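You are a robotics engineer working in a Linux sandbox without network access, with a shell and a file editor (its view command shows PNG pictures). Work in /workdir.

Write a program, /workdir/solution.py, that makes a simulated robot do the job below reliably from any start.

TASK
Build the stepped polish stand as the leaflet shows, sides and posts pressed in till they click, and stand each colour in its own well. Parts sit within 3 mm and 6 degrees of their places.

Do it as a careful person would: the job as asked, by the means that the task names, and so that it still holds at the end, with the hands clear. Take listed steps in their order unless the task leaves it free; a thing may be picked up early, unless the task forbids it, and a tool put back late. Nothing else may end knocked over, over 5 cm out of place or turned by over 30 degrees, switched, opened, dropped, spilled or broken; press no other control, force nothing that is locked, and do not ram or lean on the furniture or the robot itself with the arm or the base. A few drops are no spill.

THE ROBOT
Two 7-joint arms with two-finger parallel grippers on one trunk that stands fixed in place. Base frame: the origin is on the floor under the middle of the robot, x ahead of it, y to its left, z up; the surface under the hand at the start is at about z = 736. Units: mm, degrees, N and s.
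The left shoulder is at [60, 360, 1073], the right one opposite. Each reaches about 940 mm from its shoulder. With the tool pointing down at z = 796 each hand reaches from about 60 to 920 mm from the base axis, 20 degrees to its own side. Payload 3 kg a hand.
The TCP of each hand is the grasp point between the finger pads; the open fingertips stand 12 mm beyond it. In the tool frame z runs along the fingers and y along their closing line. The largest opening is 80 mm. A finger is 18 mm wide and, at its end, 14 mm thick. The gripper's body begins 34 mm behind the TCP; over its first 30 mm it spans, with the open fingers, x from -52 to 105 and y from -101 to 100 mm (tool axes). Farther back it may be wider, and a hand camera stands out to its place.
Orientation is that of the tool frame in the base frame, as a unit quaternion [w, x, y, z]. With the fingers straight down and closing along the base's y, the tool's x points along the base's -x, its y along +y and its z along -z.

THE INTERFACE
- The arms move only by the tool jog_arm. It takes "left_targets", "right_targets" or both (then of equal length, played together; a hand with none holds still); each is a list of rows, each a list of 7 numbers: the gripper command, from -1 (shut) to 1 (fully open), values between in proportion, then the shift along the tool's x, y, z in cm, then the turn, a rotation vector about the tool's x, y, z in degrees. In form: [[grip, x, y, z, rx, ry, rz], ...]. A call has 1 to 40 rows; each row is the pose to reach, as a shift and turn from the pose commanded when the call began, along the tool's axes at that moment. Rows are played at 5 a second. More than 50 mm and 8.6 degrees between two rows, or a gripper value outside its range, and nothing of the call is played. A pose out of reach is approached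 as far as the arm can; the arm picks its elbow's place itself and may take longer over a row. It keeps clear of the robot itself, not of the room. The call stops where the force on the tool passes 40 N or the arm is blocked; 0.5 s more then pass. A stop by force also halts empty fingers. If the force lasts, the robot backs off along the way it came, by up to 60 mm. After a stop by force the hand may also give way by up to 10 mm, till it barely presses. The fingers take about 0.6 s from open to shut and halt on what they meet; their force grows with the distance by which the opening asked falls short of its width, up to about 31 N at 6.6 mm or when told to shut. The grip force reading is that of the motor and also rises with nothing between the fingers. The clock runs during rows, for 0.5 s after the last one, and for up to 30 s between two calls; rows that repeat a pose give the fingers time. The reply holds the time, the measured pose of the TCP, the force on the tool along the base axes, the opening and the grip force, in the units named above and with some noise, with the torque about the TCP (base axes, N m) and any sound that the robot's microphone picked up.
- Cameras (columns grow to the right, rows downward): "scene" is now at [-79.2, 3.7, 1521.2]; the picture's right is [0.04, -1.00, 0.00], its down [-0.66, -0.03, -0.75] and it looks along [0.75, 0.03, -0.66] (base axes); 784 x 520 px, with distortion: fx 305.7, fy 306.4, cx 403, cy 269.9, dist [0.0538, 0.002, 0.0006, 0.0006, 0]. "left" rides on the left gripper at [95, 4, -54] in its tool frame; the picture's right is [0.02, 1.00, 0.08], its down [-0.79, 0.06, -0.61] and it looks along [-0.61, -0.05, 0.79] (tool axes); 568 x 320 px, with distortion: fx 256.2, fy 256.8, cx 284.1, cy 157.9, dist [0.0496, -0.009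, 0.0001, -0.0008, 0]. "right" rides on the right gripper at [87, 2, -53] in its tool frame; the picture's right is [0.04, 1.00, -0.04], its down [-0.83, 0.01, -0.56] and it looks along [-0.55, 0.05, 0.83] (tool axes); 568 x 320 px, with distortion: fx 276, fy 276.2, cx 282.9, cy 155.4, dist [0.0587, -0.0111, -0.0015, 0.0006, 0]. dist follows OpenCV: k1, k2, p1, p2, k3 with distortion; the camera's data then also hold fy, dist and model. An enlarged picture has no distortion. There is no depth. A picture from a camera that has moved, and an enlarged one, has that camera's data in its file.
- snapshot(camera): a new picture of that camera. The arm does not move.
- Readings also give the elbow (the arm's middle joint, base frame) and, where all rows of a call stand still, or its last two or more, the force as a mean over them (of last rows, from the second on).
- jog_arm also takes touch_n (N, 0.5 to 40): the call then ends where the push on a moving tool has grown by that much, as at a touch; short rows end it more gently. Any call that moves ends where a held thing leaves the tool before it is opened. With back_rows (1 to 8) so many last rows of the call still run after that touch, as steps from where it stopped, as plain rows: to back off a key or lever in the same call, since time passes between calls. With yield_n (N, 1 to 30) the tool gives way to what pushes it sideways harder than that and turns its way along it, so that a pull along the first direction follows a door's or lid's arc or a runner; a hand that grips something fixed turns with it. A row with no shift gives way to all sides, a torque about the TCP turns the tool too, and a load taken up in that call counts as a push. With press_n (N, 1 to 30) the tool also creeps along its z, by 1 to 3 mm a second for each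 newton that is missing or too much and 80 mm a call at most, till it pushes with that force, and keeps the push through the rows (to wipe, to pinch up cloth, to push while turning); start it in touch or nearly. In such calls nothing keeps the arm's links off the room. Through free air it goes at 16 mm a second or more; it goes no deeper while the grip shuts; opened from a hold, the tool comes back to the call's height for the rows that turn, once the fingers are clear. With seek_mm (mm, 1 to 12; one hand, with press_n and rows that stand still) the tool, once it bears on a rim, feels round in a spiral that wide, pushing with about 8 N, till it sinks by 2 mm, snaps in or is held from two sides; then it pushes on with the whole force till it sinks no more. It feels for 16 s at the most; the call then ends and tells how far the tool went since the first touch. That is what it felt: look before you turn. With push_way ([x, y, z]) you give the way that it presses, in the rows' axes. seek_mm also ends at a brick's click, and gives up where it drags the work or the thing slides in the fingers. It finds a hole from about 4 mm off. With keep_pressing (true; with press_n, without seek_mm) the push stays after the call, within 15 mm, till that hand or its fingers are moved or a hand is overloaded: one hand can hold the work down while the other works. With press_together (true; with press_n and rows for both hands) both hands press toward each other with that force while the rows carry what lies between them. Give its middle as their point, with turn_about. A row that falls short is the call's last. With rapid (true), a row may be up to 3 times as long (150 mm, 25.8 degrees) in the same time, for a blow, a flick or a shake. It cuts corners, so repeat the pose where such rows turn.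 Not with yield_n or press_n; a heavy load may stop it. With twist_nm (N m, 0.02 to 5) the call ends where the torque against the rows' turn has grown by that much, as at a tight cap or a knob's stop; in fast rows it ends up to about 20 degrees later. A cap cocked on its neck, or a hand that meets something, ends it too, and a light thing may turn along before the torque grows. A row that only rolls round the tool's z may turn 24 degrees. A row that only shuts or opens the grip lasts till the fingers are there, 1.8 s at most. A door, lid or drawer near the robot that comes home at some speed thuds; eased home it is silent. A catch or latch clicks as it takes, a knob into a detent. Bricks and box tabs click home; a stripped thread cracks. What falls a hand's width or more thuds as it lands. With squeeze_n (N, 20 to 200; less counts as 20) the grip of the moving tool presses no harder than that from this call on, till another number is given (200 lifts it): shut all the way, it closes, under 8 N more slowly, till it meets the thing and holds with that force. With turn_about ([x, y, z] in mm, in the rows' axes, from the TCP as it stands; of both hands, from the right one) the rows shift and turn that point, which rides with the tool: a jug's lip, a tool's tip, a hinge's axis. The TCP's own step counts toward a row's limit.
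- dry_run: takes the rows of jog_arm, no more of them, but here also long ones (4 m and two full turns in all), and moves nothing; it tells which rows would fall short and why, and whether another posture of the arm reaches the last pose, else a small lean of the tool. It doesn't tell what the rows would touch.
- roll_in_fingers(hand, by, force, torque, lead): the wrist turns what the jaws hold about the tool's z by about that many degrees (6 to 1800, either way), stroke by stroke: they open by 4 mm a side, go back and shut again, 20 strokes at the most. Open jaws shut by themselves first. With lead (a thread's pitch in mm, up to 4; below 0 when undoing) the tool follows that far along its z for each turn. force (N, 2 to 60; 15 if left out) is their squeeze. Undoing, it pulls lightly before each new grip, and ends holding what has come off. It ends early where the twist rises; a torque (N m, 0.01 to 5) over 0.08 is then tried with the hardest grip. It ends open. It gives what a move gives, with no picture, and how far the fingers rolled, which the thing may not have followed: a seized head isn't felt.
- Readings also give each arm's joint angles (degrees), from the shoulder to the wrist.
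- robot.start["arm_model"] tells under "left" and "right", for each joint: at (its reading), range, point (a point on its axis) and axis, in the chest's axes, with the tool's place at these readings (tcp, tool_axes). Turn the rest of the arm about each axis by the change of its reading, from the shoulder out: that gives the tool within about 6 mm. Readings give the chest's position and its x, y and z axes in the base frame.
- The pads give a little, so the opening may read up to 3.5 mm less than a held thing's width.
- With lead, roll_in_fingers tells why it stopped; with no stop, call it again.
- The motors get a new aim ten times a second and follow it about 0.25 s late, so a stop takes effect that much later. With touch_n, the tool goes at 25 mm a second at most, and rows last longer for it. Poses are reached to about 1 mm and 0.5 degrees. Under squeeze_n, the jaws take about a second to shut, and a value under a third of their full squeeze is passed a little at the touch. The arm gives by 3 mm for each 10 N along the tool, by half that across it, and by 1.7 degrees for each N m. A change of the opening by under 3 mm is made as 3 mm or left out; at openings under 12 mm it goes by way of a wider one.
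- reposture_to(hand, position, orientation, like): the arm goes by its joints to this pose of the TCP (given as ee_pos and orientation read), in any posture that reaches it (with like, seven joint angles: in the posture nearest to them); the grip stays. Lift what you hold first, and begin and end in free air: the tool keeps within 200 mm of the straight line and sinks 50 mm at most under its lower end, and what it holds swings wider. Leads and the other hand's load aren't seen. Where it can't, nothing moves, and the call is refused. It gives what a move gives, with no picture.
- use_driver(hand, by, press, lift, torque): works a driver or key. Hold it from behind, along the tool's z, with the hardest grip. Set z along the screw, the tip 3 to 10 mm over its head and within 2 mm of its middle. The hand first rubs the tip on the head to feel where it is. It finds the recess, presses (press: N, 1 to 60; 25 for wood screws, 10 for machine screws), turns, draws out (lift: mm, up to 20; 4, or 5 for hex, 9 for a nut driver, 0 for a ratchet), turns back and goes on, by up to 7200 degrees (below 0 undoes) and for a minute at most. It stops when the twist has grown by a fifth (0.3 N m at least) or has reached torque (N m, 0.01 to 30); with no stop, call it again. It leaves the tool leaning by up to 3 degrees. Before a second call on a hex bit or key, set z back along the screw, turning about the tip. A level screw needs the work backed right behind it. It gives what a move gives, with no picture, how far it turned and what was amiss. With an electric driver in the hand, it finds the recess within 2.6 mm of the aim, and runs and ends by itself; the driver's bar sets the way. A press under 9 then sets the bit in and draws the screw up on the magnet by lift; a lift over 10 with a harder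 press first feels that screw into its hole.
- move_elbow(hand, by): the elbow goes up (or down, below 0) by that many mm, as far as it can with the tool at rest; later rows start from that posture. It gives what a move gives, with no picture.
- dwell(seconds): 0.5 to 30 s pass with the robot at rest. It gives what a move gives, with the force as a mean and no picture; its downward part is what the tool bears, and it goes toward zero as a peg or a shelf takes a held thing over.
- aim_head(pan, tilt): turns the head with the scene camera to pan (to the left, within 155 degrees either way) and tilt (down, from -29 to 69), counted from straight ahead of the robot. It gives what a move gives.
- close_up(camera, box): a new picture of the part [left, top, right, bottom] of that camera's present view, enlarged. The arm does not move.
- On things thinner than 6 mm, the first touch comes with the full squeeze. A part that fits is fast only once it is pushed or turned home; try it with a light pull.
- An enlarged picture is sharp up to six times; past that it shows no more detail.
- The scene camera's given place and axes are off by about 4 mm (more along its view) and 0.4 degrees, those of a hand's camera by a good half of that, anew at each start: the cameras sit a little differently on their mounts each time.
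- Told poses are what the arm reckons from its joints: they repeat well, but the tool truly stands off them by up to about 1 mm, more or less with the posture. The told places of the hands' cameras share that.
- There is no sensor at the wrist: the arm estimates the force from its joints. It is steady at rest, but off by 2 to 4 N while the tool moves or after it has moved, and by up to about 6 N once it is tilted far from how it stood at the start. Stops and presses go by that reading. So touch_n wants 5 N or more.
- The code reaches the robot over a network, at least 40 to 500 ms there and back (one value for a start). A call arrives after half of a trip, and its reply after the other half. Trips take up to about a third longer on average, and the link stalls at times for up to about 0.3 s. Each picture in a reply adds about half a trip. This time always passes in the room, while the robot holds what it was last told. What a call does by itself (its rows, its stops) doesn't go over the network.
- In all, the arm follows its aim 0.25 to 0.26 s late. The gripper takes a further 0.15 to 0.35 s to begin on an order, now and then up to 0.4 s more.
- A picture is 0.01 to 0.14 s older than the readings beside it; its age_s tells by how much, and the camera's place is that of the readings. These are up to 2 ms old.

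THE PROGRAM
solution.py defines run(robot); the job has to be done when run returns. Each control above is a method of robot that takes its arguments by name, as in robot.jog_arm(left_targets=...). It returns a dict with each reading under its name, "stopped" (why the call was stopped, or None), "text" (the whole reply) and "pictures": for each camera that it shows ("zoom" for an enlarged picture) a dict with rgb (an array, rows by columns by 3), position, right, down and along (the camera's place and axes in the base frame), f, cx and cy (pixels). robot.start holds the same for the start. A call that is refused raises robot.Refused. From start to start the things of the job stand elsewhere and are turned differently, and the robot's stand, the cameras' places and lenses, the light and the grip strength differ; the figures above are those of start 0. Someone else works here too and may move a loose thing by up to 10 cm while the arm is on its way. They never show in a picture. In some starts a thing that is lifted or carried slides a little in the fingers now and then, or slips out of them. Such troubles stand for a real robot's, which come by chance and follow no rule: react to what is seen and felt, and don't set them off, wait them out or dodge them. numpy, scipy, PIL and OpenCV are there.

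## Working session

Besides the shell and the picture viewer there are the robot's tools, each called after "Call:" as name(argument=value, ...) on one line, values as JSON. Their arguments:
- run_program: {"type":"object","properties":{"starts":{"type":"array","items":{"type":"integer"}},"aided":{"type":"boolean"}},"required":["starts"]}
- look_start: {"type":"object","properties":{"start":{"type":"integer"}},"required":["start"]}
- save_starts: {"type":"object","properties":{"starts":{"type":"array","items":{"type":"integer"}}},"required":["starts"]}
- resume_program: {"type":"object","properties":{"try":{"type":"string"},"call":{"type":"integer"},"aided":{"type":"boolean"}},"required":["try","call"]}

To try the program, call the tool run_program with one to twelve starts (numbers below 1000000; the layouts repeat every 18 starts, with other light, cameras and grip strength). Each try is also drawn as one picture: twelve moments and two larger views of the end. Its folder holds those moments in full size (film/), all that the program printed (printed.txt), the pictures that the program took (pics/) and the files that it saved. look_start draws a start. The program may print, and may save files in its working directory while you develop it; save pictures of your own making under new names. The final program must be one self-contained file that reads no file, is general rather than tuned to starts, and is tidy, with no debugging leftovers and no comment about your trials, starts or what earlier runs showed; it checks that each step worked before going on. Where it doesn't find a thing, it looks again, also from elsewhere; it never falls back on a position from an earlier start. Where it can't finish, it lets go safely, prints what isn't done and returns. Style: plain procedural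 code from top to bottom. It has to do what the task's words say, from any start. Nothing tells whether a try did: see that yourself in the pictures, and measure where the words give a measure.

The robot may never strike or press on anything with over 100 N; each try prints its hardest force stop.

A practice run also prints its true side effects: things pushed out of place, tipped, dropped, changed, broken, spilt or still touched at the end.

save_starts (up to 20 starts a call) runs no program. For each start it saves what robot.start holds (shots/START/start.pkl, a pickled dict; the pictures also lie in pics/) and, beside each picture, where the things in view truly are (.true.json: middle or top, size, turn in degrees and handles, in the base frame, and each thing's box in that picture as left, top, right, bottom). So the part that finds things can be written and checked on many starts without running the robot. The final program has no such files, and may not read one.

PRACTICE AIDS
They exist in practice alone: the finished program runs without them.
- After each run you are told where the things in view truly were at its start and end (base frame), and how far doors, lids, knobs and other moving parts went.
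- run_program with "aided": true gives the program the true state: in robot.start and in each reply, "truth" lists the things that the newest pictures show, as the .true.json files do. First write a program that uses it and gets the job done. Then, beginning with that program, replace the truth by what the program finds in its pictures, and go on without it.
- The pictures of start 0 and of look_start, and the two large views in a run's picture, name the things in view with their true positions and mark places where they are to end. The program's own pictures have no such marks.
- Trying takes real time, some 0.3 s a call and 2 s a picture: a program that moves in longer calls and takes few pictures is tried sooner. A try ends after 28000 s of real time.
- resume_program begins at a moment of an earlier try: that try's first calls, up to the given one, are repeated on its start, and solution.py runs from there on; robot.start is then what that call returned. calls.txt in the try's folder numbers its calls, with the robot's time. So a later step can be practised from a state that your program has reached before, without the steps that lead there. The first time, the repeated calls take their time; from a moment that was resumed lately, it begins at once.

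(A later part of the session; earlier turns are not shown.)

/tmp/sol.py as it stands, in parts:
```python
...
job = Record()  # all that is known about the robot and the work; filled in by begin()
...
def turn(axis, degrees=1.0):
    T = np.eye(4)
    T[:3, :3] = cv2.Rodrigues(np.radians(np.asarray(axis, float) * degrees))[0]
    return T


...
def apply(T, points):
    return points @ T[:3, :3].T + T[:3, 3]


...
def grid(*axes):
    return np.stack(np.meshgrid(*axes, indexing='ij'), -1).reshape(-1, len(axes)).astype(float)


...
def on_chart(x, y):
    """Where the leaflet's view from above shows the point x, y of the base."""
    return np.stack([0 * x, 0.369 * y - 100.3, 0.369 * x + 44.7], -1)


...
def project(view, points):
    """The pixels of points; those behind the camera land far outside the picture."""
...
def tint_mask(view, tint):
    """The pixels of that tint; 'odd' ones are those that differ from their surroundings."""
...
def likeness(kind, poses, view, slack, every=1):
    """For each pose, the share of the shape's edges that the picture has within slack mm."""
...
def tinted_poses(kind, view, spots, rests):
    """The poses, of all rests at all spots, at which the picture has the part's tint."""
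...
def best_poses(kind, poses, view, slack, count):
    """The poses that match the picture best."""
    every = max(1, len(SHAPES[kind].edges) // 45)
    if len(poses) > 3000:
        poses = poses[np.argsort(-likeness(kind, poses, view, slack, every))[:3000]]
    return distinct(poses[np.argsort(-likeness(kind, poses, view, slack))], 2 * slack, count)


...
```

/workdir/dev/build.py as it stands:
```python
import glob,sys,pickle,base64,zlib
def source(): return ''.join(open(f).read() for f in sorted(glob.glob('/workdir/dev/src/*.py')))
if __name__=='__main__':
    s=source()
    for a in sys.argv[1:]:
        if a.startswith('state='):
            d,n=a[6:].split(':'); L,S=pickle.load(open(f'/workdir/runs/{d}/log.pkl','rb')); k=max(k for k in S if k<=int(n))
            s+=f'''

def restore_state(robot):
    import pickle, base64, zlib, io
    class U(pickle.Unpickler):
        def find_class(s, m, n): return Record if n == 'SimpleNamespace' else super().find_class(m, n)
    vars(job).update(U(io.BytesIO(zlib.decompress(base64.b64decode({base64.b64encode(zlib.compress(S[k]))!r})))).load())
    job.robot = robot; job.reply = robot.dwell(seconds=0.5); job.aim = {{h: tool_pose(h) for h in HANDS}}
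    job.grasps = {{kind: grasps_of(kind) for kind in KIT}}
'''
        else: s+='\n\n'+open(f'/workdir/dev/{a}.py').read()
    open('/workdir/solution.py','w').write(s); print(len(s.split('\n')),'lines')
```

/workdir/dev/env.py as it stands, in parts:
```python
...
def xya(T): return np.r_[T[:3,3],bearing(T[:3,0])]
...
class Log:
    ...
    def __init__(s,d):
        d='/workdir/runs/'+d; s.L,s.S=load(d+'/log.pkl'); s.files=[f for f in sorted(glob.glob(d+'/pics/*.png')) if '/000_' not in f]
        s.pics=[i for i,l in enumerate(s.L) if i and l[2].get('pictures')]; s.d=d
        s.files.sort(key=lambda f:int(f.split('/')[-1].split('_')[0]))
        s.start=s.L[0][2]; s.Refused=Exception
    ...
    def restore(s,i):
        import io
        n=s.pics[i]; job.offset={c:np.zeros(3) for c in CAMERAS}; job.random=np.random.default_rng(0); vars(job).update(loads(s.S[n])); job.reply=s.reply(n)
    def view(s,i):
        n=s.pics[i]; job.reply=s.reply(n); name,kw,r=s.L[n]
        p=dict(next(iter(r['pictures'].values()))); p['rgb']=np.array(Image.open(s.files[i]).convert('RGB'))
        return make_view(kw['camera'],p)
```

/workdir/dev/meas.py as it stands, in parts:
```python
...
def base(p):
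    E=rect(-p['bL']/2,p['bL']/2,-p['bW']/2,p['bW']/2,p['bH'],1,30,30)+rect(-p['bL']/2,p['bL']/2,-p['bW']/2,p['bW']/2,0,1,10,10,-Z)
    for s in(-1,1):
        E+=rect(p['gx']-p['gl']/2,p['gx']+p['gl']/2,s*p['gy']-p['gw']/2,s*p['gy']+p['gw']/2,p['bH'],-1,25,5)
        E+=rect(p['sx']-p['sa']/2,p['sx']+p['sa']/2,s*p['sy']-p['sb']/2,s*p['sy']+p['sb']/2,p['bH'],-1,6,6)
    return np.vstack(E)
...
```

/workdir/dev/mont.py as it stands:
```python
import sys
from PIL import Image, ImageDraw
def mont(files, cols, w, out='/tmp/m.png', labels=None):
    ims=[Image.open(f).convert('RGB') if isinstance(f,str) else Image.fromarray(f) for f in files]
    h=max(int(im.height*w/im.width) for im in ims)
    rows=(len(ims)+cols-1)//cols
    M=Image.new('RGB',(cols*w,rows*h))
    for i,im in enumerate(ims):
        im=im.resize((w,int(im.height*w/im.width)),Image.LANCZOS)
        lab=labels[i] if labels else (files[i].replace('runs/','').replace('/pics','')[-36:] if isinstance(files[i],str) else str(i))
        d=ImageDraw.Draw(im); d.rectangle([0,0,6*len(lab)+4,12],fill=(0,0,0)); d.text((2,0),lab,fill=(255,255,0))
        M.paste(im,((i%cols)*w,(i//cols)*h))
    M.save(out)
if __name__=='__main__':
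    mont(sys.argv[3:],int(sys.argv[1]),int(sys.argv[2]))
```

```bash
cd /workdir/dev; cat src/b_vision.py
```

```text
# ---------------------------------------------------------------- pictures

DIRECTIONS = 12  # bins for the direction of an edge in a picture


def camera_pose(picture):
    T = shift(picture['position'])
    axes = np.c_[picture['right'], picture['down'], picture['along']]
    T[:3, :3] = Rotation.from_matrix(axes).as_matrix()
    return T


def tool_pose(hand):
    w, x, y, z = job.reply[hand + '_orientation']
    T = shift(job.reply[hand + '_ee_pos'] + job.offset[hand])
    T[:3, :3] = Rotation.from_quat([x, y, z, w]).as_matrix()
    return T


def finger_gap(hand):
    return job.reply[hand + '_finger_gap']


def arm_boxes(hand, camera):
    """What of an arm may stand in a camera's view, as poses with their boxes."""
    tool, boxes = tool_pose(hand), hand_boxes(hand, finger_gap(hand))
    wrist = wrist_of(hand, tool)[1]
    x, y, z = job.reply[hand + '_elbow'] - wrist
    forearm = shift(wrist) @ turn(Z, bearing((x, y))) @ turn(Y, -bearing((np.hypot(x, y), z)))
    sleeve = np.array([((-55, -65, -60), (np.linalg.norm((x, y, z)) + 55, 65, 60))])
    return [(tool, boxes[FINGERS])] if hand == camera else [(tool, boxes), (forearm, sleeve)]


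def make_view(camera, picture):
    rgb = np.asarray(picture['rgb'], np.float32)
    hands = arm_boxes('left', camera) + arm_boxes('right', camera)
    return Record(camera=camera, rgb=rgb, image=cv2.GaussianBlur(rgb, (0, 0), 0.9),
                  T=shift(job.offset[camera]) @ camera_pose(picture) @ job.correction[camera],
                  focal=(picture['f'], picture.get('fy', picture['f'])),
                  centre=(picture['cx'] - 0.5, picture['cy'] - 0.5), dist=picture.get('dist'),
                  size=np.array(rgb.shape[1::-1]), hands=hands, edge_distance=None)


def project(view, points):
    """The pixels of points; those behind the camera land far outside the picture."""
    d = (points - view.T[:3, 3]) @ view.T[:3, :3]
    depth = np.maximum(d[..., 2], 1e-3)
    x, y = np.clip(d[..., 0] / depth, -2, 2), np.clip(d[..., 1] / depth, -2, 2)
    if view.dist is not None:
        k1, k2, p1, p2, k3 = view.dist
        r2 = np.minimum(x * x + y * y, 3)
        gain = 1 + r2 * (k1 + r2 * (k2 + r2 * k3))
        x, y = (x * gain + 2 * p1 * x * y + p2 * (r2 + 2 * x * x),
                y * gain + p1 * (r2 + 2 * y * y) + 2 * p2 * x * y)
    return np.stack([x, y], -1) * view.focal + view.centre


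def in_picture(view, pixels, border=3):
    return ((pixels > border) & (pixels < view.size - 1 - border)).all(-1)


def cells(view, pixels):
    """Row and column indices for pixels."""
    index = np.clip(np.rint(pixels), 0, view.size - 1).astype(int)
    return index[..., 1], index[..., 0]


def snapshot(camera):
    return make_view(camera, job.robot.snapshot(camera=camera)['pictures'][camera])


def close_up(wide, points):
    """A new picture of that part of an unenlarged view in which the points lie."""
    pixels = np.clip(project(wide, points), 0, wide.size)
    low, high = pixels.min(0), pixels.max(0)
    half = np.clip(((high - low) / wide.size).max(), 1 / 6, 1) * wide.size / 2
    middle = np.clip((low + high) / 2, half, wide.size - half)
    box = np.rint(np.r_[middle - half, middle + half]).astype(int).tolist()
    reply = job.robot.close_up(camera=wide.camera, box=box)
    return make_view(wide.camera, reply['pictures']['zoom'])


def balanced(view):
    """The picture without its colour cast, which is judged by its greyer pixels."""
    pixels = view.rgb[::4, ::4].reshape(-1, 3) + 1
    pixels = pixels[pixels.mean(1) > np.percentile(pixels.mean(1), 20) - 1]
    cast = np.ones(3)
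    for _ in range(3):
        tinge = np.log(pixels / cast).std(1)
        grey = pixels[tinge <= np.percentile(tinge, 40)]
        cast = np.median(grey / grey.mean(1, keepdims=True), 0)
    return cv2.GaussianBlur((view.rgb / cast).astype(np.float32), (0, 0), 0.8)


def tint_mask(view, tint):
    """The pixels of that tint; 'odd' ones are those that differ from their surroundings."""
    if tint == 'odd':
        around = cv2.medianBlur(np.uint8(view.rgb), 75)
        return abs(np.log((view.image + 10) / (around + 10.0))).max(-1) > 0.16
    hue, saturation, value = cv2.split(cv2.cvtColor(balanced(view), cv2.COLOR_RGB2HSV))
    middle, width = {'wood': (36, 22), 'pink': (335, 24)}[tint]
    return (abs(wrapped(hue - middle)) < width) & (saturation > 0.24) & (value > 18)


def edge_distance(view):
    """For each direction, every pixel's distance to the nearest edge that runs that way."""
    if view.edge_distance is None:
        lifted = np.sqrt((view.image + 8) * 255)
        gx, gy = (cv2.Sobel(lifted, cv2.CV_32F, *order) for order in ((1, 0), (0, 1)))
        channel = (gx * gx + gy * gy).argmax(2)[..., None]
        gx, gy = (np.take_along_axis(g, channel, 2)[..., 0] for g in (gx, gy))
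        least = max(14, 3 * np.percentile(np.hypot(gx, gy), 35))
        edges = cv2.Canny(gx.astype(np.int16), gy.astype(np.int16), least, 1.5 * least,
                          L2gradient=True) > 0
        direction = np.degrees(np.arctan2(gx, -gy))
        maps = []
        for k in range(DIRECTIONS):
            alike = abs(wrapped(2 * direction - 360 * k / DIRECTIONS)) < 400 / DIRECTIONS
            maps.append(cv2.distanceTransform(np.uint8(~(edges & alike)), cv2.DIST_L2, 3))
        view.edge_distance = np.array(maps)
    return view.edge_distance


# ---------------------------------------------------------------- matching shapes to pictures

def outline(kind, poses, view, every=1):
    """The edge samples of a shape at each pose: points, directions, and which face the camera."""
    edges, size = SHAPES[kind].edges[::every], size_of(kind)
    R, origin = poses[:, :3, :3], poses[:, None, :3, 3]
    sight = unit((view.T[:3, 3] - origin) @ R - edges[:, :3] * size)
    points = (edges[:, :3] + edges[:, 12:] * unit(np.cross(edges[:, 3:6], sight))) * size
    facing = np.maximum((sight * edges[:, 6:9]).sum(-1), (sight * edges[:, 9:12]).sum(-1)) > 0.06
    facing = (facing | (edges[:, 12] != 0)) & (abs((sight * edges[:, 3:6]).sum(-1)) < 0.99)
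    back = R.transpose(0, 2, 1)
    return points @ back + origin, edges[:, 3:6] @ back, facing


def hidden(points, view, part):
    """Which of a part's points lie behind a hand, another part or the part itself."""
    blocks = view.hands + [(p.T, boxes_of(p.kind)) for p in job.parts
                           if p is not part and not p.kind == part.kind == 'base']
    if part.kind in ('side', 'post'):
        blocks.append((part.T, boxes_of(part.kind) + [[0.4], [-0.4]]))
    result = np.zeros(len(points), bool)
    for T, boxes in blocks:
        eye = apply(inverse(T), view.T[:3, 3])
        rays = apply(inverse(T), points) - eye + 1e-9
        reach = (boxes[:, :, None] - eye) / rays
        enter, leave = reach.min(1).max(-1), reach.max(1).min(-1)
        short = 1 - 2 / np.linalg.norm(rays, axis=1)
        result |= ((enter < leave) & (enter > 0) & (enter < short)).any(0)
    return result


def likeness(kind, poses, view, slack, every=1):
    """For each pose, the share of the shape's edges that the picture has within slack mm."""
    result = []
    for batch in np.array_split(poses, len(poses) // 1500 + 1):
        points, along, facing = outline(kind, batch, view, every)
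        pixels = project(view, points)
        run = project(view, points + along) - pixels
        way = np.rint(np.arctan2(run[..., 1], run[..., 0]) * DIRECTIONS / np.pi).astype(int)
        off = edge_distance(view)[(way % DIRECTIONS, *cells(view, pixels))]
        allowed = 1.5 + slack * view.focal[0] / np.linalg.norm(points - view.T[:3, 3], axis=-1)
        match = np.where(in_picture(view, pixels), np.clip(1 - (off / allowed) ** 2, 0, 1), 0.3)
        result.append((match * facing).sum(1) / np.maximum(facing.sum(1), 1))
    return np.concatenate(result)


def measure(part, view, reach):
    """How far the picture's edges lie from the part's visible edge samples, across them.

    Gives the samples, the directions across, the offsets in mm (nan where the picture has no
    edge within reach) and the size of a pixel at each sample.
    """
    points, along, facing = (a[0] for a in outline(part.kind, part.T[None], view))
    seen = facing & in_picture(view, project(view, points))
    seen[seen] = ~hidden(points[seen], view, part)
    points, along = points[seen], along[seen]
    across = unit(np.cross(along, points - view.T[:3, 3]))
    pixel = (points - view.T[:3, 3]) @ view.T[:3, 2] / view.focal[0]
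    if not len(points):
        return points, across, pixel, pixel
    width = np.maximum(reach / pixel, 2)[:, None]
    steps = np.arange(-int(width.max()) - 2, int(width.max()) + 2.1, 0.5)
    probes = points[:, None] + (across * pixel[:, None])[:, None] * steps[:, None]
    profile = 0
    for side in (-1, 0, 1):
        at = project(view, probes + side * (along * pixel[:, None])[:, None]).astype(np.float32)
        profile += cv2.remap(view.image, at, None, cv2.INTER_CUBIC, None, cv2.BORDER_REPLICATE) / 3
    profile *= np.sqrt(64 / (abs(profile).mean(1, keepdims=True) + 8))
    slope = np.linalg.norm(profile[:, 2:] - profile[:, :-2], axis=2)
    before, here, after, steps = slope[:, :-2], slope[:, 1:-1], slope[:, 2:], steps[2:-2]
    peaks = (here > before) & (here >= after) & (here > 3) & (abs(steps) <= width)
    merit = peaks * np.sqrt(here) * np.exp(-(steps / width) ** 2)
    best = np.arange(len(points)), merit.argmax(1)
    bend = np.minimum(before[best] - 2 * here[best] + after[best], -1e-6)
    offset = (steps[best[1]] + 0.25 * (before[best] - after[best]) / bend) * pixel
    return points, across, np.where(peaks.any(1), offset, np.nan), pixel


def weighted_edges(part, view, reach):
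    """The edges that were found, each weighted by how sharp and how credible it is."""
    points, across, offset, pixel = measure(part, view, reach)
    weight = 1 / np.hypot(1.2 * pixel, 0.3) / np.hypot(1, offset / np.hypot(0.5 * pixel, reach / 4))
    found = np.isfinite(offset)
    return points[found], (across * weight[:, None])[found], (offset * weight)[found]


def step_effect(frame, points, across):
    """How a step in that frame moves the points across their edges."""
    moments = np.radians(np.cross(points - frame[:3, 3], across))
    return np.c_[across @ frame[:3, :3], moments @ frame[:3, :3]]


def edges_confirmed(parts, views, blind=0 * Z):
    """How many of the parts' edge samples the pictures confirm, and how many they could show.

    A sample counts the less, the more its edge lies across the blind direction.
    """
    hits = shown = 0
    for part, view in itertools.product(parts, views):
        _, across, offset, pixel = measure(part, view, 0.8)
        weight = np.sqrt(1.001 - (across @ blind) ** 2)
        hits += weight[abs(np.nan_to_num(offset, nan=9)) < np.hypot(0.8 * pixel, 0.4)].sum()
        shown += weight.sum()
    return hits, shown


def support(parts, views, blind=0 * Z):
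    hits, shown = edges_confirmed(parts, views, blind)
    return hits / (shown + 4)


def refuted(parts, views, share=0.5):
    """Whether clearly less than that share of the parts' visible edges is in the pictures."""
    hits, shown = edges_confirmed(parts, views)
    return hits + 4 < share * shown


def fit(parts, views, frame, spread, reaches=(3, 2, 1.2, 0.8, 0.8)):
    """Move the parts as one until their edges lie on those of the pictures; gives the support.

    spread tells how far they may well be off, as a step in the given frame.
    """
    starts, step, spread = [part.T for part in parts], np.zeros(6), np.array(spread, float)
    for reach in reaches:
        A, b = [np.eye(6)], [-step]
        for part, view in itertools.product(parts, views):
            points, across, offset = weighted_edges(part, view, reach)
            A.append(step_effect(frame, points, across) * spread)
            b.append(offset)
        step += np.linalg.lstsq(np.vstack(A), np.concatenate(b), rcond=None)[0]
        for part, start in zip(parts, starts):
            part.T = frame @ from_step(step * spread) @ inverse(frame) @ start
    return support(parts, views)


def fit_on_mat(parts, views, reaches=(3, 2, 1.2, 0.8, 0.8), rise=0.0):
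    middle = points_of(parts[0].kind, parts[0].T).mean(0)
    return fit(parts, views, shift(middle), (3, 3, rise, 0, 0, 5), reaches)


def carry_along(parts, T):
    """Give the first of the parts that pose; the others go with it."""
    change = T @ inverse(parts[0].T)
    for part in parts:
        part.T = change @ part.T


def refit(parts, views, rise=0.0):
    """Fit known parts anew, as one; they may stand some millimetres off. Gives the support."""
    kind, known, results = parts[0].kind, parts[0].T, []
    near = shifted(known, (7.5, 7.5, 0), 1.5)
    others = (T for view in views if in_picture(view, project(view, points_of(kind, known))).any()
              for T in best_poses(kind, near, view, 1.2, 3))
    for start in itertools.chain([known], others):
        carry_along(parts, start)
        score = fit_on_mat(parts, views, rise=rise)
        results.append((score - 0.01 * apart(known, parts[0].T)[0], parts[0].T))
        if score > 0.85:
            break
    score, T = max(results, key=lambda result: result[0])
    carry_along(parts, T)
    return score


def is_gone(part, views):
    """Whether a loose part has left its place; the head's camera follows a small, clear shift."""
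    known = part.T
    score, gone = refit([part], views), refuted([part], views)
    if views[0].camera in HANDS or score < 0.7 or apart(known, part.T)[0] < 2.5:
        part.T = known
    if gone or part.T is not known: note('   weak' if gone else '   follow', part.kind, known[:3, 3], score, (part.T - known)[:3, 3])
    return gone


def shifted(T, spans, spacing):
    """The pose, shifted to all points of a grid that spans so far each way."""
    offsets = grid(*(np.arange(-span, span + 0.1, spacing) for span in spans))
    poses = np.tile(T, (len(offsets), 1, 1))
    poses[:, :3, 3] += offsets
    return poses


def adjust(parts, sights):
    """Refine the stand's pose, the kit's size and the errors of cameras and arms, all at once.

    parts are those of the stand, the base first. A sight holds a view, the parts that it shows,
    and the shift that it alone needs to match them, with that shift's spread. job.doubt is the
    covariance of all the values, and is carried on from one call to the next.
    """
    base, count = parts[0], len(job.doubt)
    spread = block_diag(np.linalg.cholesky(job.doubt), *(np.diag(s.spread) for s in sights))
    total = np.concatenate([np.zeros(count)] + [s.shift / s.spread for s in sights])
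    for sight in sights:
        sight.view.T = shift(sight.shift) @ sight.view.T
    for reach in (1.5, 1.5, 1.2, 0.8, 0.8):
        A, b = [np.eye(len(total))], [-total]
        for i, sight in enumerate(sights):
            edges = [weighted_edges(part, sight.view, reach) for part in sight.parts]
            points, across, offset = map(np.concatenate, zip(*edges))
            c, rows = 7 + 9 * CAMERAS.index(sight.view.camera), np.zeros((len(points), len(total)))
            if sight.parts[0] is base:
                rows[:, :6] = step_effect(base.T, points, across)
                rows[:, 6] = ((points - base.T[:3, 3]) * across).sum(1)
                rows[:, c + 6:c + 9] = -across
            rows[:, c:c + 6] = -step_effect(sight.view.T, points, across)
            rows[:, count + 3 * i:count + 3 * i + 3] = -across
            A.append(rows @ spread)
            b.append(offset)
        A = np.vstack(A)
        step = np.linalg.solve(A.T @ A, A.T @ np.concatenate(b))
        total += step
        step = spread @ step
        carry_along(parts, base.T @ from_step(step[:6]))
        job.scale *= 1 + step[6]
        for part in parts:
            part.T = shift(step[6] * (part.T - base.T)[:3, 3]) @ part.T
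        errors = dict(zip(CAMERAS, step[7:count].reshape(-1, 9)))
        for camera, error in errors.items():
            job.correction[camera] = job.correction[camera] @ from_step(error[:6])
            job.offset[camera] = job.offset[camera] + error[6:]
            if camera in HANDS:
                job.aim[camera] = shift(error[6:]) @ job.aim[camera]
        for sight, own in zip(sights, step[count:].reshape(-1, 3)):
            error, sight.shift = errors[sight.view.camera], sight.shift + own
            sight.view.T = shift(own + error[6:]) @ sight.view.T @ from_step(error[:6])
    job.doubt = (spread @ np.linalg.solve(A.T @ A, spread.T))[:count, :count]


def first_sight(part, view, spacing, spans, spread):
    """A sight of a part that may lie so far from where the view is thought to show it."""
    near = shifted(part.T, spans, spacing)
    seen = new_part(part.kind, best_poses(part.kind, near, view, spacing, 1)[0])
    fit([seen], [view], seen.T, (4, 4, 4, 0, 0, 1), (0.75 * spacing, 1.5, 1, 0.8))
    return Record(parts=[part], view=view, shift=(part.T - seen.T)[:3, 3], spread=[spread] * 3)


def calibrate(base, views):
    """Calibrate on views of the base; a hand's camera is also matched to its own finger pads."""
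    head = [4, 4, 9, 0.6, 0.6, 0.6, 0.01, 0.01, 0.01]
    hand = [2.2, 2.2, 3.5, 0.25, 0.25, 0.25, 0.6, 0.6, 0.6]
    job.doubt = np.diag(np.square([50, 50, 30, 0.001, 0.001, 10, 0.05] + head + hand + hand))
    sights = [first_sight(base, view, 5, (75, 75, 25), 0.3) for view in views]
    for view in views:
        if view.camera in HANDS:
            mount = job.mount[view.camera] @ job.correction[view.camera]
            in_tool = Record(**dict(vars(view), T=mount, hands=[]))
            sights.append(first_sight(new_part('pads', np.eye(4)), in_tool, 1.3, (9, 9, 9), 0.3))
    adjust([base], sights)
    return min(support([base], [view]) for view in views)


# ---------------------------------------------------------------- finding parts on the mat

CELL = 6
SPACE = np.arange(-270, 250, CELL), np.arange(-540, 540, CELL), np.arange(-8, 200, CELL)
TURNS = {'side': 30000, 'post': 6000, 'sign': 30000, 'ledge': 15000, 'bottle': 300}


def tinted_poses(kind, view, spots, rests):
    """The poses, of all rests at all spots, at which the picture has the part's tint."""
    tint, poses = SHAPES[kind].tint, []
    core = SHAPES[kind].core * size_of(kind) if tint != 'odd' else ()
    mask = tint and tint_mask(view, tint)
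    for rest in rests:
        left, misses = spots, np.zeros(len(spots))
        for point in core:
            pixels = project(view, left + apply(rest, point))
            misses = misses + ~(mask[cells(view, pixels)] & in_picture(view, pixels))
            left, misses = left[misses <= len(core) / 4], misses[misses <= len(core) / 4]
        batch = np.tile(rest, (len(left), 1, 1))
        batch[:, :3, 3] += left
        poses.append(batch)
    return np.concatenate(poses)


def best_poses(kind, poses, view, slack, count):
    """The poses that match the picture best."""
    every = max(1, len(SHAPES[kind].edges) // 45)
    if len(poses) > 3000:
        poses = poses[np.argsort(-likeness(kind, poses, view, slack, every))[:3000]]
    return distinct(poses[np.argsort(-likeness(kind, poses, view, slack))], 2 * slack, count)


def overlaps(part):
    points = points_of(part.kind, part.T)
    return any(gap_to(boxes_of(other.kind), apply(inverse(other.T), points)) < -3.5
               or gap_to(boxes_of(other.kind), apply(inverse(other.T), points.mean(0)[None])) < 2
               for other in job.parts if other is not part)


def free_spots(xs, ys):
    """A grid of places on the table or the base, given in the mat's frame, that no part covers."""
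    spots = apply(job.mat, grid(xs, ys, [0]))
    for part in job.parts:
        if part is job.base:
            spots[covered(part, spots + 4 * Z)] += BASE_TOP * job.scale * Z
        else:
            spots = spots[~covered(part, spots + 4 * Z)]
    return spots


def upright_guesses(kind, views):
    """Likely places for parts of that kind that stand on the table or the base."""
    spacing = 2.5 if kind in ('bottle', 'post') else 3.5
    spots = free_spots(np.arange(-270, 220, spacing), np.arange(-520, 520, spacing))
    step = min(15, np.degrees(8 / np.ptp(SHAPES[kind].points[:, :2])))
    span = 180 if kind == 'sign' else 360 / SYMMETRY[kind]  # its two faces look alike
    rests = [turn(Z, yaw) for yaw in np.arange(0, span, step) + bearing(job.mat[:3, 0]) - 90]
    for view in views[:7]:
        shown = spots[in_picture(view, project(view, spots + 30 * Z))]
        shown = shown[np.linalg.norm(shown - view.T[:3, 3], axis=1) < 2.3 * view.focal[0]]
        poses = tinted_poses(kind, view, shown, rests)
        for T in best_poses(kind, poses, view, spacing, 10 + 2 * missing(kind)):
            guess = new_part(kind, T)
            if not overlaps(guess) and fit_on_mat([guess], views) > 0.3:
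                yield guess


def tinted_points(kind, points, views):
    """Which points show a kind's tint in most of the views that can see them."""
    yes, no, against = np.zeros(len(points)), np.zeros(len(points)), []
    for view in views:
        pixels = project(view, points)
        tinted = tint_mask(view, SHAPES[kind].tint)[cells(view, pixels)]
        yes += in_picture(view, pixels) & tinted
        against.append(in_picture(view, pixels) & ~tinted)
    for view, plain in zip(views, against):
        no[plain & (yes > 2)] += ~hidden(points[plain & (yes > 2)], view, job.base)
    return (yes > 2) & (yes > 2.4 * no)


def likely_space(kind, views):
    """Maps of the space over the table: where a missing part may be, and where it may rest."""
    points, size = apply(job.mat, grid(*SPACE)), [len(axis) for axis in SPACE]
    solid = np.any([covered(part, points) for part in job.parts], 0).reshape(size)
    solid[:, :, 0] = True
    tinted = tinted_points(kind, points, views).reshape(size)
    if kind == 'sign':  # its band is too slight to fill the cells
        tinted = distance_transform_edt(~tinted) < 1.5
    (leaflet,) = (part for part in job.parts if part.kind == 'leaflet')
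    in_front = apply(inverse(leaflet.T), points)[:, 0].reshape(size) < (-25 if kind == 'bottle' else -5)
    return tinted & in_front & ~solid, CELL * distance_transform_edt(~solid) < 45


def poses_within(kind, space, low):
    """Poses, turned any way, that have a shape's core in that space and its lowest point low."""
    margin, found = 240 // CELL, []
    space, low = np.pad(space, margin), np.flatnonzero(np.pad(space & low, margin))
    turns = Rotation.from_quat(job.random.normal(size=(TURNS[kind], 4))).as_matrix()
    cores = SHAPES[kind].core * size_of(kind) @ turns.transpose(0, 2, 1)
    lowest = cores[np.arange(len(turns)), cores[..., 2].argmin(1)]
    for k, steps in enumerate(np.rint((cores - lowest[:, None]) / CELL).astype(int) @ space.strides):
        left, misses = low, 0
        for step in steps:
            misses = misses + ~space.take(left + step)
            left, misses = left[misses <= len(steps) / 6], misses[misses <= len(steps) / 6]
        found.append(left * len(turns) + k)
    note('   cells', len(low), 'poses', sum(map(len, found)))
    index, k = np.divmod(job.random.permutation(np.concatenate(found))[:500000], len(turns))
    poses = np.tile(np.eye(4), (len(k), 1, 1))
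    poses[:, :3, :3] = turns[k]
    poses[:, :3, 3] = CELL * (np.c_[np.unravel_index(index, space.shape)] - margin) - lowest[k]
    return job.mat @ shift([axis[0] for axis in SPACE]) @ poses


def fallen_guesses(kind, views):
    """Likely poses for parts of that kind that lie or lean in any way."""
    poses = poses_within(kind, *likely_space(kind, views))
    for samples, keep in ((14, 15000), (50, 3000)):
        poses = poses[np.argsort(-agreement(kind, poses, views, 5, samples))[:keep]]
    centre, extent = shift(SHAPES[kind].core.mean(0) * job.scale), SHAPES[kind].points.var(0)
    thin, _, long = np.eye(3)[np.argsort(extent)]
    spread = np.r_[1, 1, 1, np.degrees((extent.sum() - extent) ** -0.5)] / 2
    for T in distinct(poses, 12, 30):
        changes = [turn(long, roll) @ turn(thin, flip) for roll in range(0, 360, 12) for flip in (0, 180)]
        for slack in (4, 4, 3, 3, 2, 2, 1.5):
            near = T @ centre @ np.array(changes) @ inverse(centre)
            T = near[np.argmax(agreement(kind, near, views, slack, 50))]
            changes = [np.eye(4), *map(from_step, job.random.normal(size=(120, 6)) * spread * slack)]
        guess = new_part(kind, T)
        if fit_freely(guess, views) > 0.3:
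            yield guess


def agreement(kind, poses, views, slack, samples):
    """For each pose, its likeness in the views that show it best, judged by so many samples."""
    scores = np.zeros((len(views), len(poses)))
    middles = poses[:, :3] @ np.r_[points_of(kind, np.eye(4)).mean(0), 1]
    for score, view in zip(scores, views):
        shown = in_picture(view, project(view, middles))
        score[shown] = likeness(kind, poses[shown], view, slack, len(SHAPES[kind].edges) // samples)
    return np.sort(scores, 0)[-4:].mean(0)


def fit_freely(part, views):
    return fit([part], views, shift(points_of(part.kind, part.T).mean(0)), (3, 3, 3, 6, 6, 6))


def turn_aright(part, views):
    """Of a part's poses that have much the same outline, take the one that its details show.

    All looks at the part have a vote in that. Tells whether it was a new one.
    """
    centre, known, poses = shift(boxes_of(part.kind)[..., 2].max() / 2 * Z), part.T, []
    for roll, flip in itertools.product((0, 90), (0, 180)):
        part.T = known @ centre @ turn(Z, roll) @ turn(X, flip) @ inverse(centre)
        poses.append(part.T)
        fit_freely(part, views)
        hits, shown = edges_confirmed([part], views)
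        headstand = part.kind != 'ledge' and part.T[2, 2] < -0.99
        part.votes[len(poses) - 1] += hits - 0.5 * shown - 50 * headstand
    note('   aright', part.kind, part.votes)
    best = part.votes.argmax()
    part.T, part.votes = poses[best], part.votes[np.arange(4) ^ best]
    return best > 0


def find(kind, views, fallen):
    """Add missing parts of that kind to the known ones, the clearest first."""
    guesses = [*upright_guesses(kind, views), *(fallen_guesses(kind, views) if fallen else ())]
    while missing(kind):
        guesses = [guess for guess in guesses if not overlaps(guess)]
        scores = [fit_on_mat([guess], views, (0.8,)) for guess in guesses]
        note('   best', kind, max(scores, default=0)) if fallen or missing(kind) == 1 or max(scores, default=0) < 0.7 else 0
        if max(scores, default=0) < (0.62 if fallen else 0.65):
            break
        job.parts.append(guesses.pop(int(np.argmax(scores))))
        if (fallen or kind == 'post') and turn_aright(job.parts[-1], views):
            fit_on_mat(job.parts[-1:], views, rise=1.0 * fallen)


def covered(part, points):
    local = apply(inverse(part.T), points)
    return np.any([((local > low) & (local < high)).all(1) for low, high in boxes_of(part.kind)], 0)


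def distinct(poses, distance, count):
    """The first so many of the poses, no two of them much alike."""
    chosen = []
    while len(poses) and len(chosen) < count:
        chosen.append(poses[0])
        change = abs(poses - poses[0])
        poses = poses[(change[:, :3, 3].max(1) > distance) | (change[:, :3, :3].max((1, 2)) > 0.4)]
    return chosen


def find_base(wide):
    """The base, roughly, and a close picture of it; its height is yet to be measured."""
    spots = grid(np.arange(250, 1000, 8), np.arange(-800, 800, 8), [745])
    spots = spots[abs(np.hypot(spots[:, 0], spots[:, 1]) - 720) < 280]
    poses = tinted_poses('base', wide, spots, [turn(Z, yaw) for yaw in range(-70, 71, 4)])
    for T in best_poses('base', poses, wide, 8, 2):
        view = close_up(wide, apply(T, grid((-135, 135), (-160, 160), [10])))
        near = grid(*[np.arange(-15, 16, 3)] * 2, [0], [0], [0], np.arange(-6, 7, 2))
        near = np.array([T @ from_step(step) for step in near])
        results = []
        for job.scale in np.arange(0.89, 1.08, 0.015):
            base = new_part('base', best_poses('base', near, view, 3, 1)[0])
            results.append((fit_on_mat([base], [view]), job.scale, base))
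        score, job.scale, base = max(results, key=lambda result: result[0])
        if score > 0.55:
            return base, view
    return None, None


def find_leaflet(view):
    spots = apply(job.mat, grid(np.arange(110, 330, 6), np.arange(-260, 261, 6), [-3]))
    yaw = bearing(job.mat[:3, 0])
    rests = [turn(Z, yaw + off) @ turn(Y, 30) for off in range(-30, 31, 3)]
    poses = best_poses('leaflet', tinted_poses('leaflet', view, spots, rests), view, 6, 4)
    guesses = [new_part('leaflet', T) for T in poses]
    scores = [fit([g], [view], g.T, (8, 8, 1, 0.3, 2, 4), (8, 6, 4, 2, 1.2)) for g in guesses]
    return guesses[int(np.argmax(scores))] if max(scores) > 0.35 else None
```

```bash
cd /workdir/dev; export OMP_NUM_THREADS=1; cat > t53.py <<'E'
from env import *
g=Log('028_start118'); g.restore(0); wide=g.view(0)
spots = grid(np.arange(250, 1000, 8), np.arange(-800, 800, 8), [745])
spots = spots[abs(np.hypot(spots[:, 0], spots[:, 1]) - 720) < 280]
poses = tinted_poses('base', wide, spots, [turn(Z, yaw) for yaw in range(-70, 71, 4)])
print(len(poses))
for job.scale in (1,0.95,0.9,1.05):
    B=best_poses('base', poses, wide, 8, 6); print(job.scale,[(xya(T).round().tolist(),round(float(likeness('base',T[None],wide,8)[0]),2)) for T in B])
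g.restore(25); print(xya(job.base.T),job.scale)
ims=[np.array(Image.open(f).convert('RGB')) for f in g.files[:3]]+[np.uint8(tint_mask(wide,'wood')[...,None]*np.ones(3)*255)]
Image.fromarray(np.vstack([np.hstack(ims[:2]),np.hstack(ims[2:])])).save('/tmp/m.png')
g=Log('028_start114')
for n in range(152,161): 
    name,kw,r=g.L[n]; print(n,name,r.get('right_ee_pos'),r.get('right_force'),r.get('right_moment'),r.get('right_finger_gap'))
for n in range(171,176): 
    name,kw,r=g.L[n]; print(n,name,r.get('right_ee_pos'),r.get('right_force'),r.get('right_moment'),r.get('right_finger_gap'))
g=Log('028_start109')
for n in range(242,248): 
    name,kw,r=g.L[n]; print(n,name,r.get('left_ee_pos'),r.get('left_force'),r.get('left_moment'),r.get('left_finger_gap'),np.round(kw.get('left_targets',[[0]])[-1],2),len(kw.get('left_targets',[])))
E
python3 t53.py
```

```text
162
1 [([618.0, 440.0, 745.0, 6.0], 0.66), ([602.0, 440.0, 745.0, -66.0], 0.54), ([626.0, 464.0, 745.0, 14.0], 0.5), ([618.0, 416.0, 745.0, 2.0], 0.47), ([602.0, 464.0, 745.0, 10.0], 0.44), ([626.0, 368.0, 745.0, 14.0], 0.42)]
0.95 [([610.0, 440.0, 745.0, 6.0], 0.62), ([634.0, 440.0, 745.0, 14.0], 0.56), ([602.0, 440.0, 745.0, -66.0], 0.54), ([618.0, 464.0, 745.0, 2.0], 0.52), ([618.0, 416.0, 745.0, 2.0], 0.47), ([626.0, 368.0, 745.0, 14.0], 0.41)]
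0.9 [([618.0, 456.0, 745.0, 2.0], 0.58), ([610.0, 432.0, 745.0, 6.0], 0.54), ([602.0, 440.0, 745.0, -66.0], 0.53), ([634.0, 432.0, 745.0, 18.0], 0.5), ([618.0, 480.0, 745.0, 18.0], 0.44), ([626.0, 368.0, 745.0, 14.0], 0.42)]
1.05 [([618.0, 440.0, 745.0, 6.0], 0.66), ([602.0, 440.0, 745.0, -66.0], 0.55), ([626.0, 400.0, 745.0, 6.0], 0.49), ([626.0, 464.0, 745.0, 18.0], 0.46), ([634.0, 368.0, 745.0, 2.0], 0.44), ([602.0, 464.0, 745.0, 14.0], 0.4)]
[751.8  177.91 747.4   13.21] 0.9891029823516712Traceback (most recent call last):
  File "/workdir/dev/t53.py", line 11, in <module>
    Image.fromarray(np.vstack([np.hstack(ims[:2]),np.hstack(ims[2:])])).save('/tmp/m.png')
                               ~~~~~~~~~^^^^^^^^^
    return _nx.concatenate(arrs, 1, dtype=dtype, casting=casting)
           ~~~~~~~~~~~~~~~^^^^^^^^^^^^^^^^^^^^^^^^^^^^^^^^^^^^^^^
ValueError: all the input array dimensions except for the concatenation axis must match exactly, but along dimension 0, the array at index 0 has size 520 and the array at index 1 has size 521
```

View /tmp/m.png

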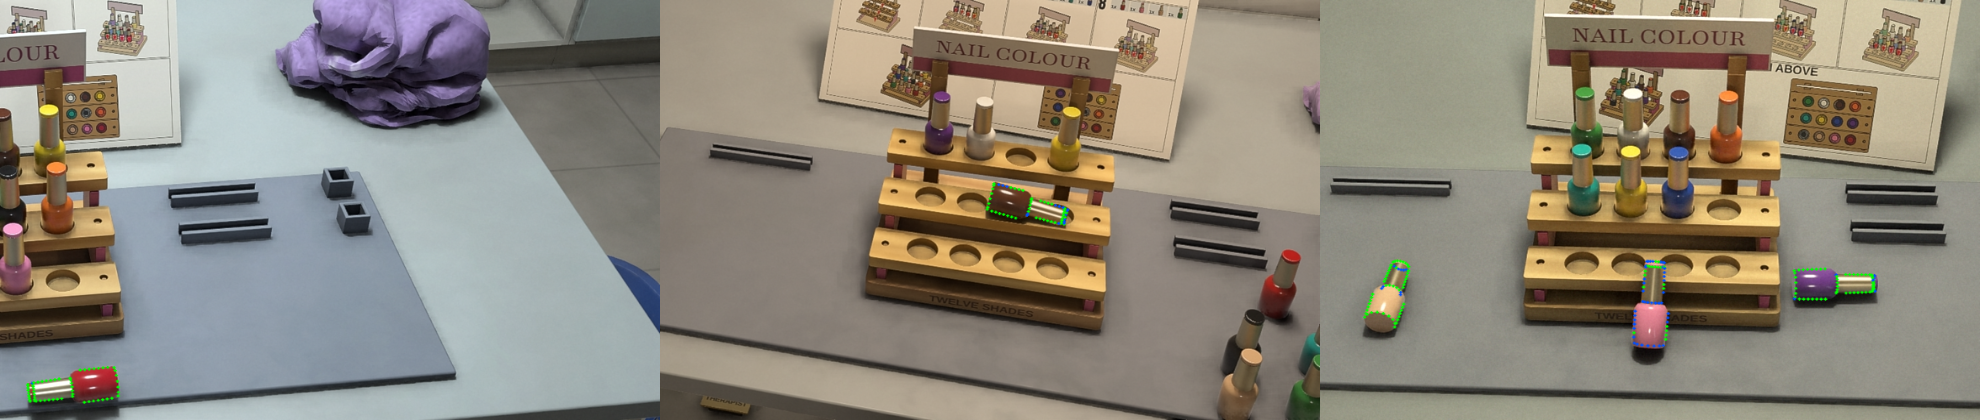

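```bash
cd /workdir/dev; export OMP_NUM_THREADS=1; sed -i "s/np.array(Image.open(f).convert('RGB')) for/np.array(Image.open(f).convert('RGB').resize((784,520))) for/; s/g.files\[:3\]/[g.files[0],g.files[1],g.files[13]]/" t53.py; python3 t53.py | tail -21
```

```text
[751.8  177.91 747.4   13.21] 0.9891029823516712
152 jog_arm [777.8, -395.8, 830.6] [-1.8, 1.5, 2.4] [-0.14, -0.04, 0.03] 16.4
153 jog_arm [779.7, -392.2, 791.2] [0.6, -0.1, 0.0] [0.02, 0.18, 0.02] 16.4
154 jog_arm [779.6, -391.9, 790.1] [0.5, -0.3, 0.3] [0.05, 0.17, 0.1] 16.4
155 jog_arm [779.6, -392.0, 790.2] [0.5, -0.1, 0.3] [0.03, 0.17, 0.1] 16.4
156 jog_arm [778.9, -390.7, 789.1] [-0.5, 0.6, 0.1] [-0.06, 0.0, 0.11] 16.4
157 jog_arm [779.1, -390.7, 789.3] [-1.1, -1.0, 0.8] [0.07, -0.19, 0.11] 8.2
158 jog_arm [779.1, -390.7, 789.2] [-1.8, -1.2, 0.2] [0.13, -0.15, 0.07] 17.2
159 jog_arm [776.8, -395.1, 829.3] [-0.3, -0.7, 0.1] [-0.02, 0.12, -0.08] 17.2
160 jog_arm [716.4, -392.3, 980.6] [-0.2, -0.9, 1.5] [0.03, -0.05, -0.07] 17.2
171 jog_arm [778.6, -391.6, 789.6] [0.0, 2.3, 1.4] [-0.22, 0.09, -0.04] 17.2
172 jog_arm [778.6, -391.6, 789.6] [0.2, 2.3, 1.5] [-0.23, 0.11, -0.04] 17.2
173 jog_arm [779.1, -392.0, 789.1] [1.3, -0.2, 0.7] [-0.04, 0.1, -0.05] 8.2
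174 jog_arm [779.1, -391.4, 814.8] [1.6, 1.1, 0.9] [0.0, 0.23, -0.09] 8.0
175 jog_arm [705.0, -219.6, 925.6] [-1.2, -0.9, -0.2] [0.07, -0.1, -0.06] 8.0
242 jog_arm [660.5, -120.5, 837.1] [1.2, -0.5, -2.2] [0.1, 0.3, -0.09] 42.6 [ -1.   -28.12   1.55  -1.97   0.95   0.06  10.92] 17
243 snapshot None None None None [0] 0
244 close_up None None None None [0] 0
245 jog_arm [665.6, -121.0, 831.3] [0.7, -1.2, -2.0] [0.09, 0.23, -0.14] 42.6 [-1.    0.08  0.52  0.59  0.04  0.08  0.58] 2
246 jog_arm [665.8, -122.1, 820.0] [0.6, -0.7, -0.5] [0.23, 0.15, 0.01] 42.6 [-1.    0.15 -0.    1.81 -0.   -0.   -0.  ] 4
247 jog_arm [660.7, -119.2, 836.8] [0.8, -0.3, -1.6] [-0.05, 0.2, -0.14] 42.6 [-1.   -0.11 -0.55 -1.71  0.18 -0.23 -0.26] 3
```

View /tmp/m.png

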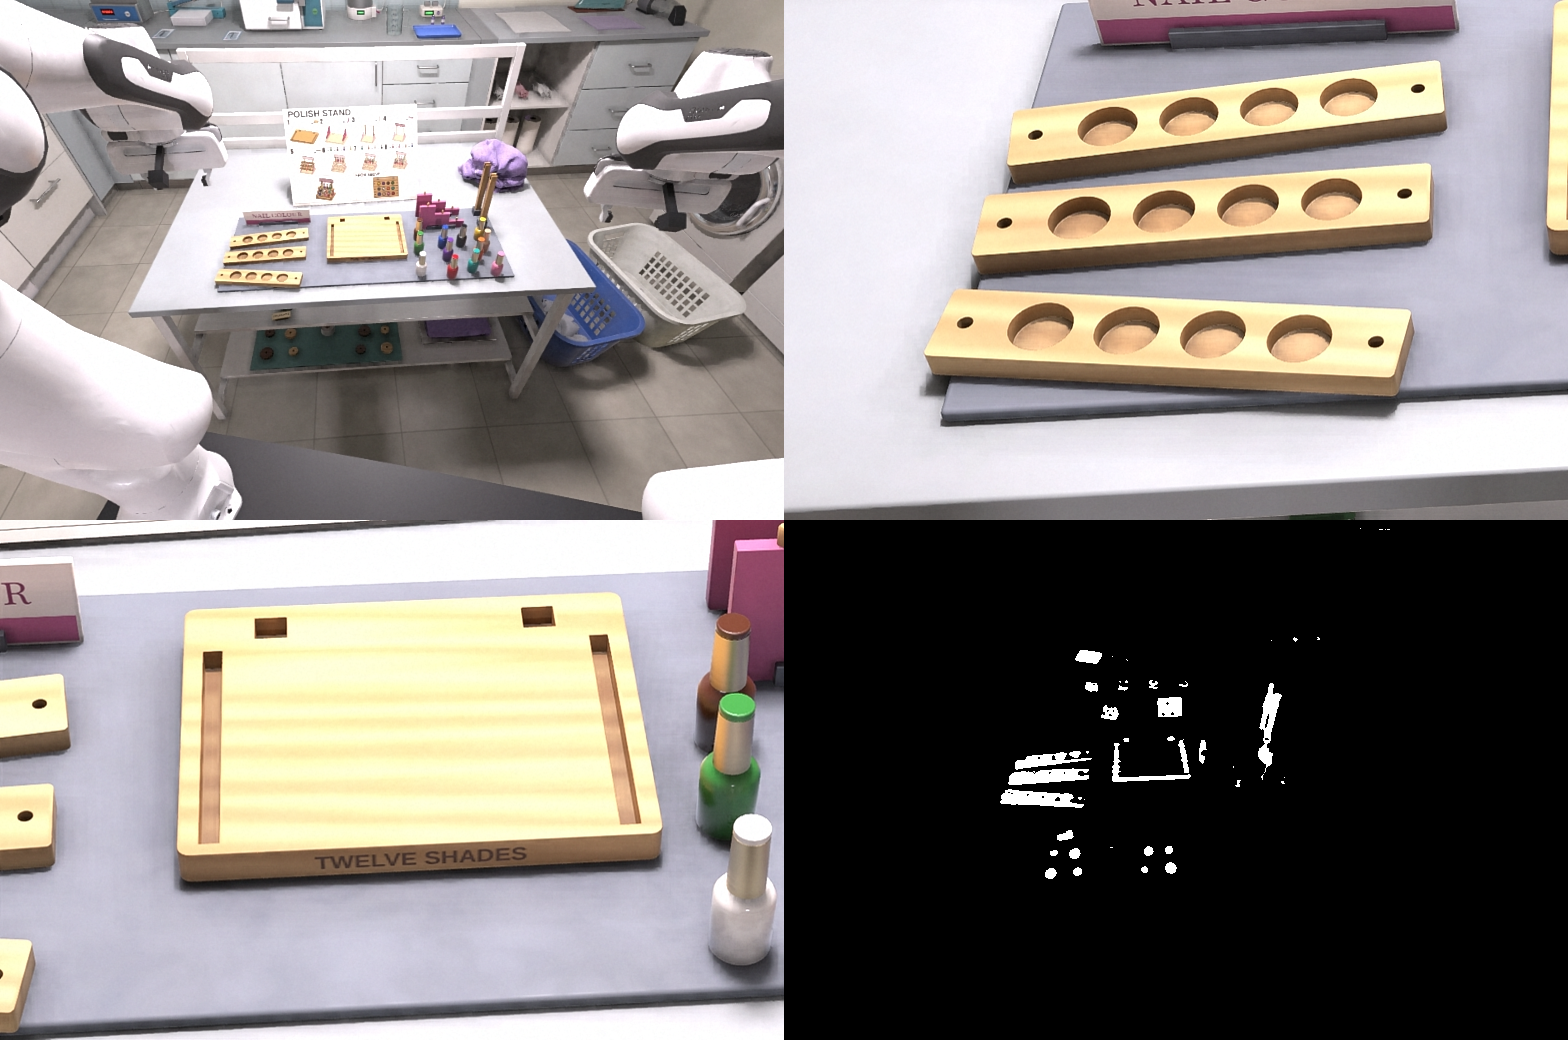

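```bash
cd /workdir/dev; export OMP_NUM_THREADS=1; ls ../shots | wc -l; ls ../shots | tr '\n' ' '; cat > colours.py <<'E'
# colours.py RUN... : per run the rectified chart (from the program's picture) beside the finished stand
from env import *
tiles=[]
for d in sorted(sum((glob.glob('/workdir/runs/'+a) for a in sys.argv[1:]),[])):
    g=Log(d.split('/')[-1]); zs=[i for i,n in enumerate(g.pics) if g.L[n][0]=='close_up']
    i=zs[-3]; g.restore(i); v=g.view(i)
    leaf=[p for p in job.parts if p.kind=='leaflet'][0]
    def crop(P,w,h):
        u=project(v,P); lo=np.maximum(u.min(0),0).astype(int); hi=u.max(0).astype(int)
        return cv2.resize(np.uint8(v.rgb[lo[1]:hi[1],lo[0]:hi[0]]),(w,h),interpolation=cv2.INTER_CUBIC)
    a=crop(apply(leaf.T,on_chart(np.array([-100,100,-100,100]),np.array([-120,-120,120,120]))),230,220)
    b=crop(apply(job.base.T,np.array([[-85,95,25],[-85,-95,25],[45,95,185],[45,-95,185]])),230,220)
    t=np.hstack([a,b,np.zeros((220,10,3),np.uint8)]); cv2.putText(t,d.split('start')[-1],(2,14),0,.5,(255,0,0),2); tiles.append(t)
while len(tiles)%3: tiles.append(0*tiles[0])
Image.fromarray(np.vstack([np.hstack(tiles[i:i+3]) for i in range(0,len(tiles),3)])).save('/tmp/m.png')
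E
python3 colours.py '028_start1[02]*' '028_start11[1458]'
```

```text
24
0 1 10 1000 11 12 13 14 15 16 17 18 2 24 3 36 4 42 5 6 7 8 9 999996 
```

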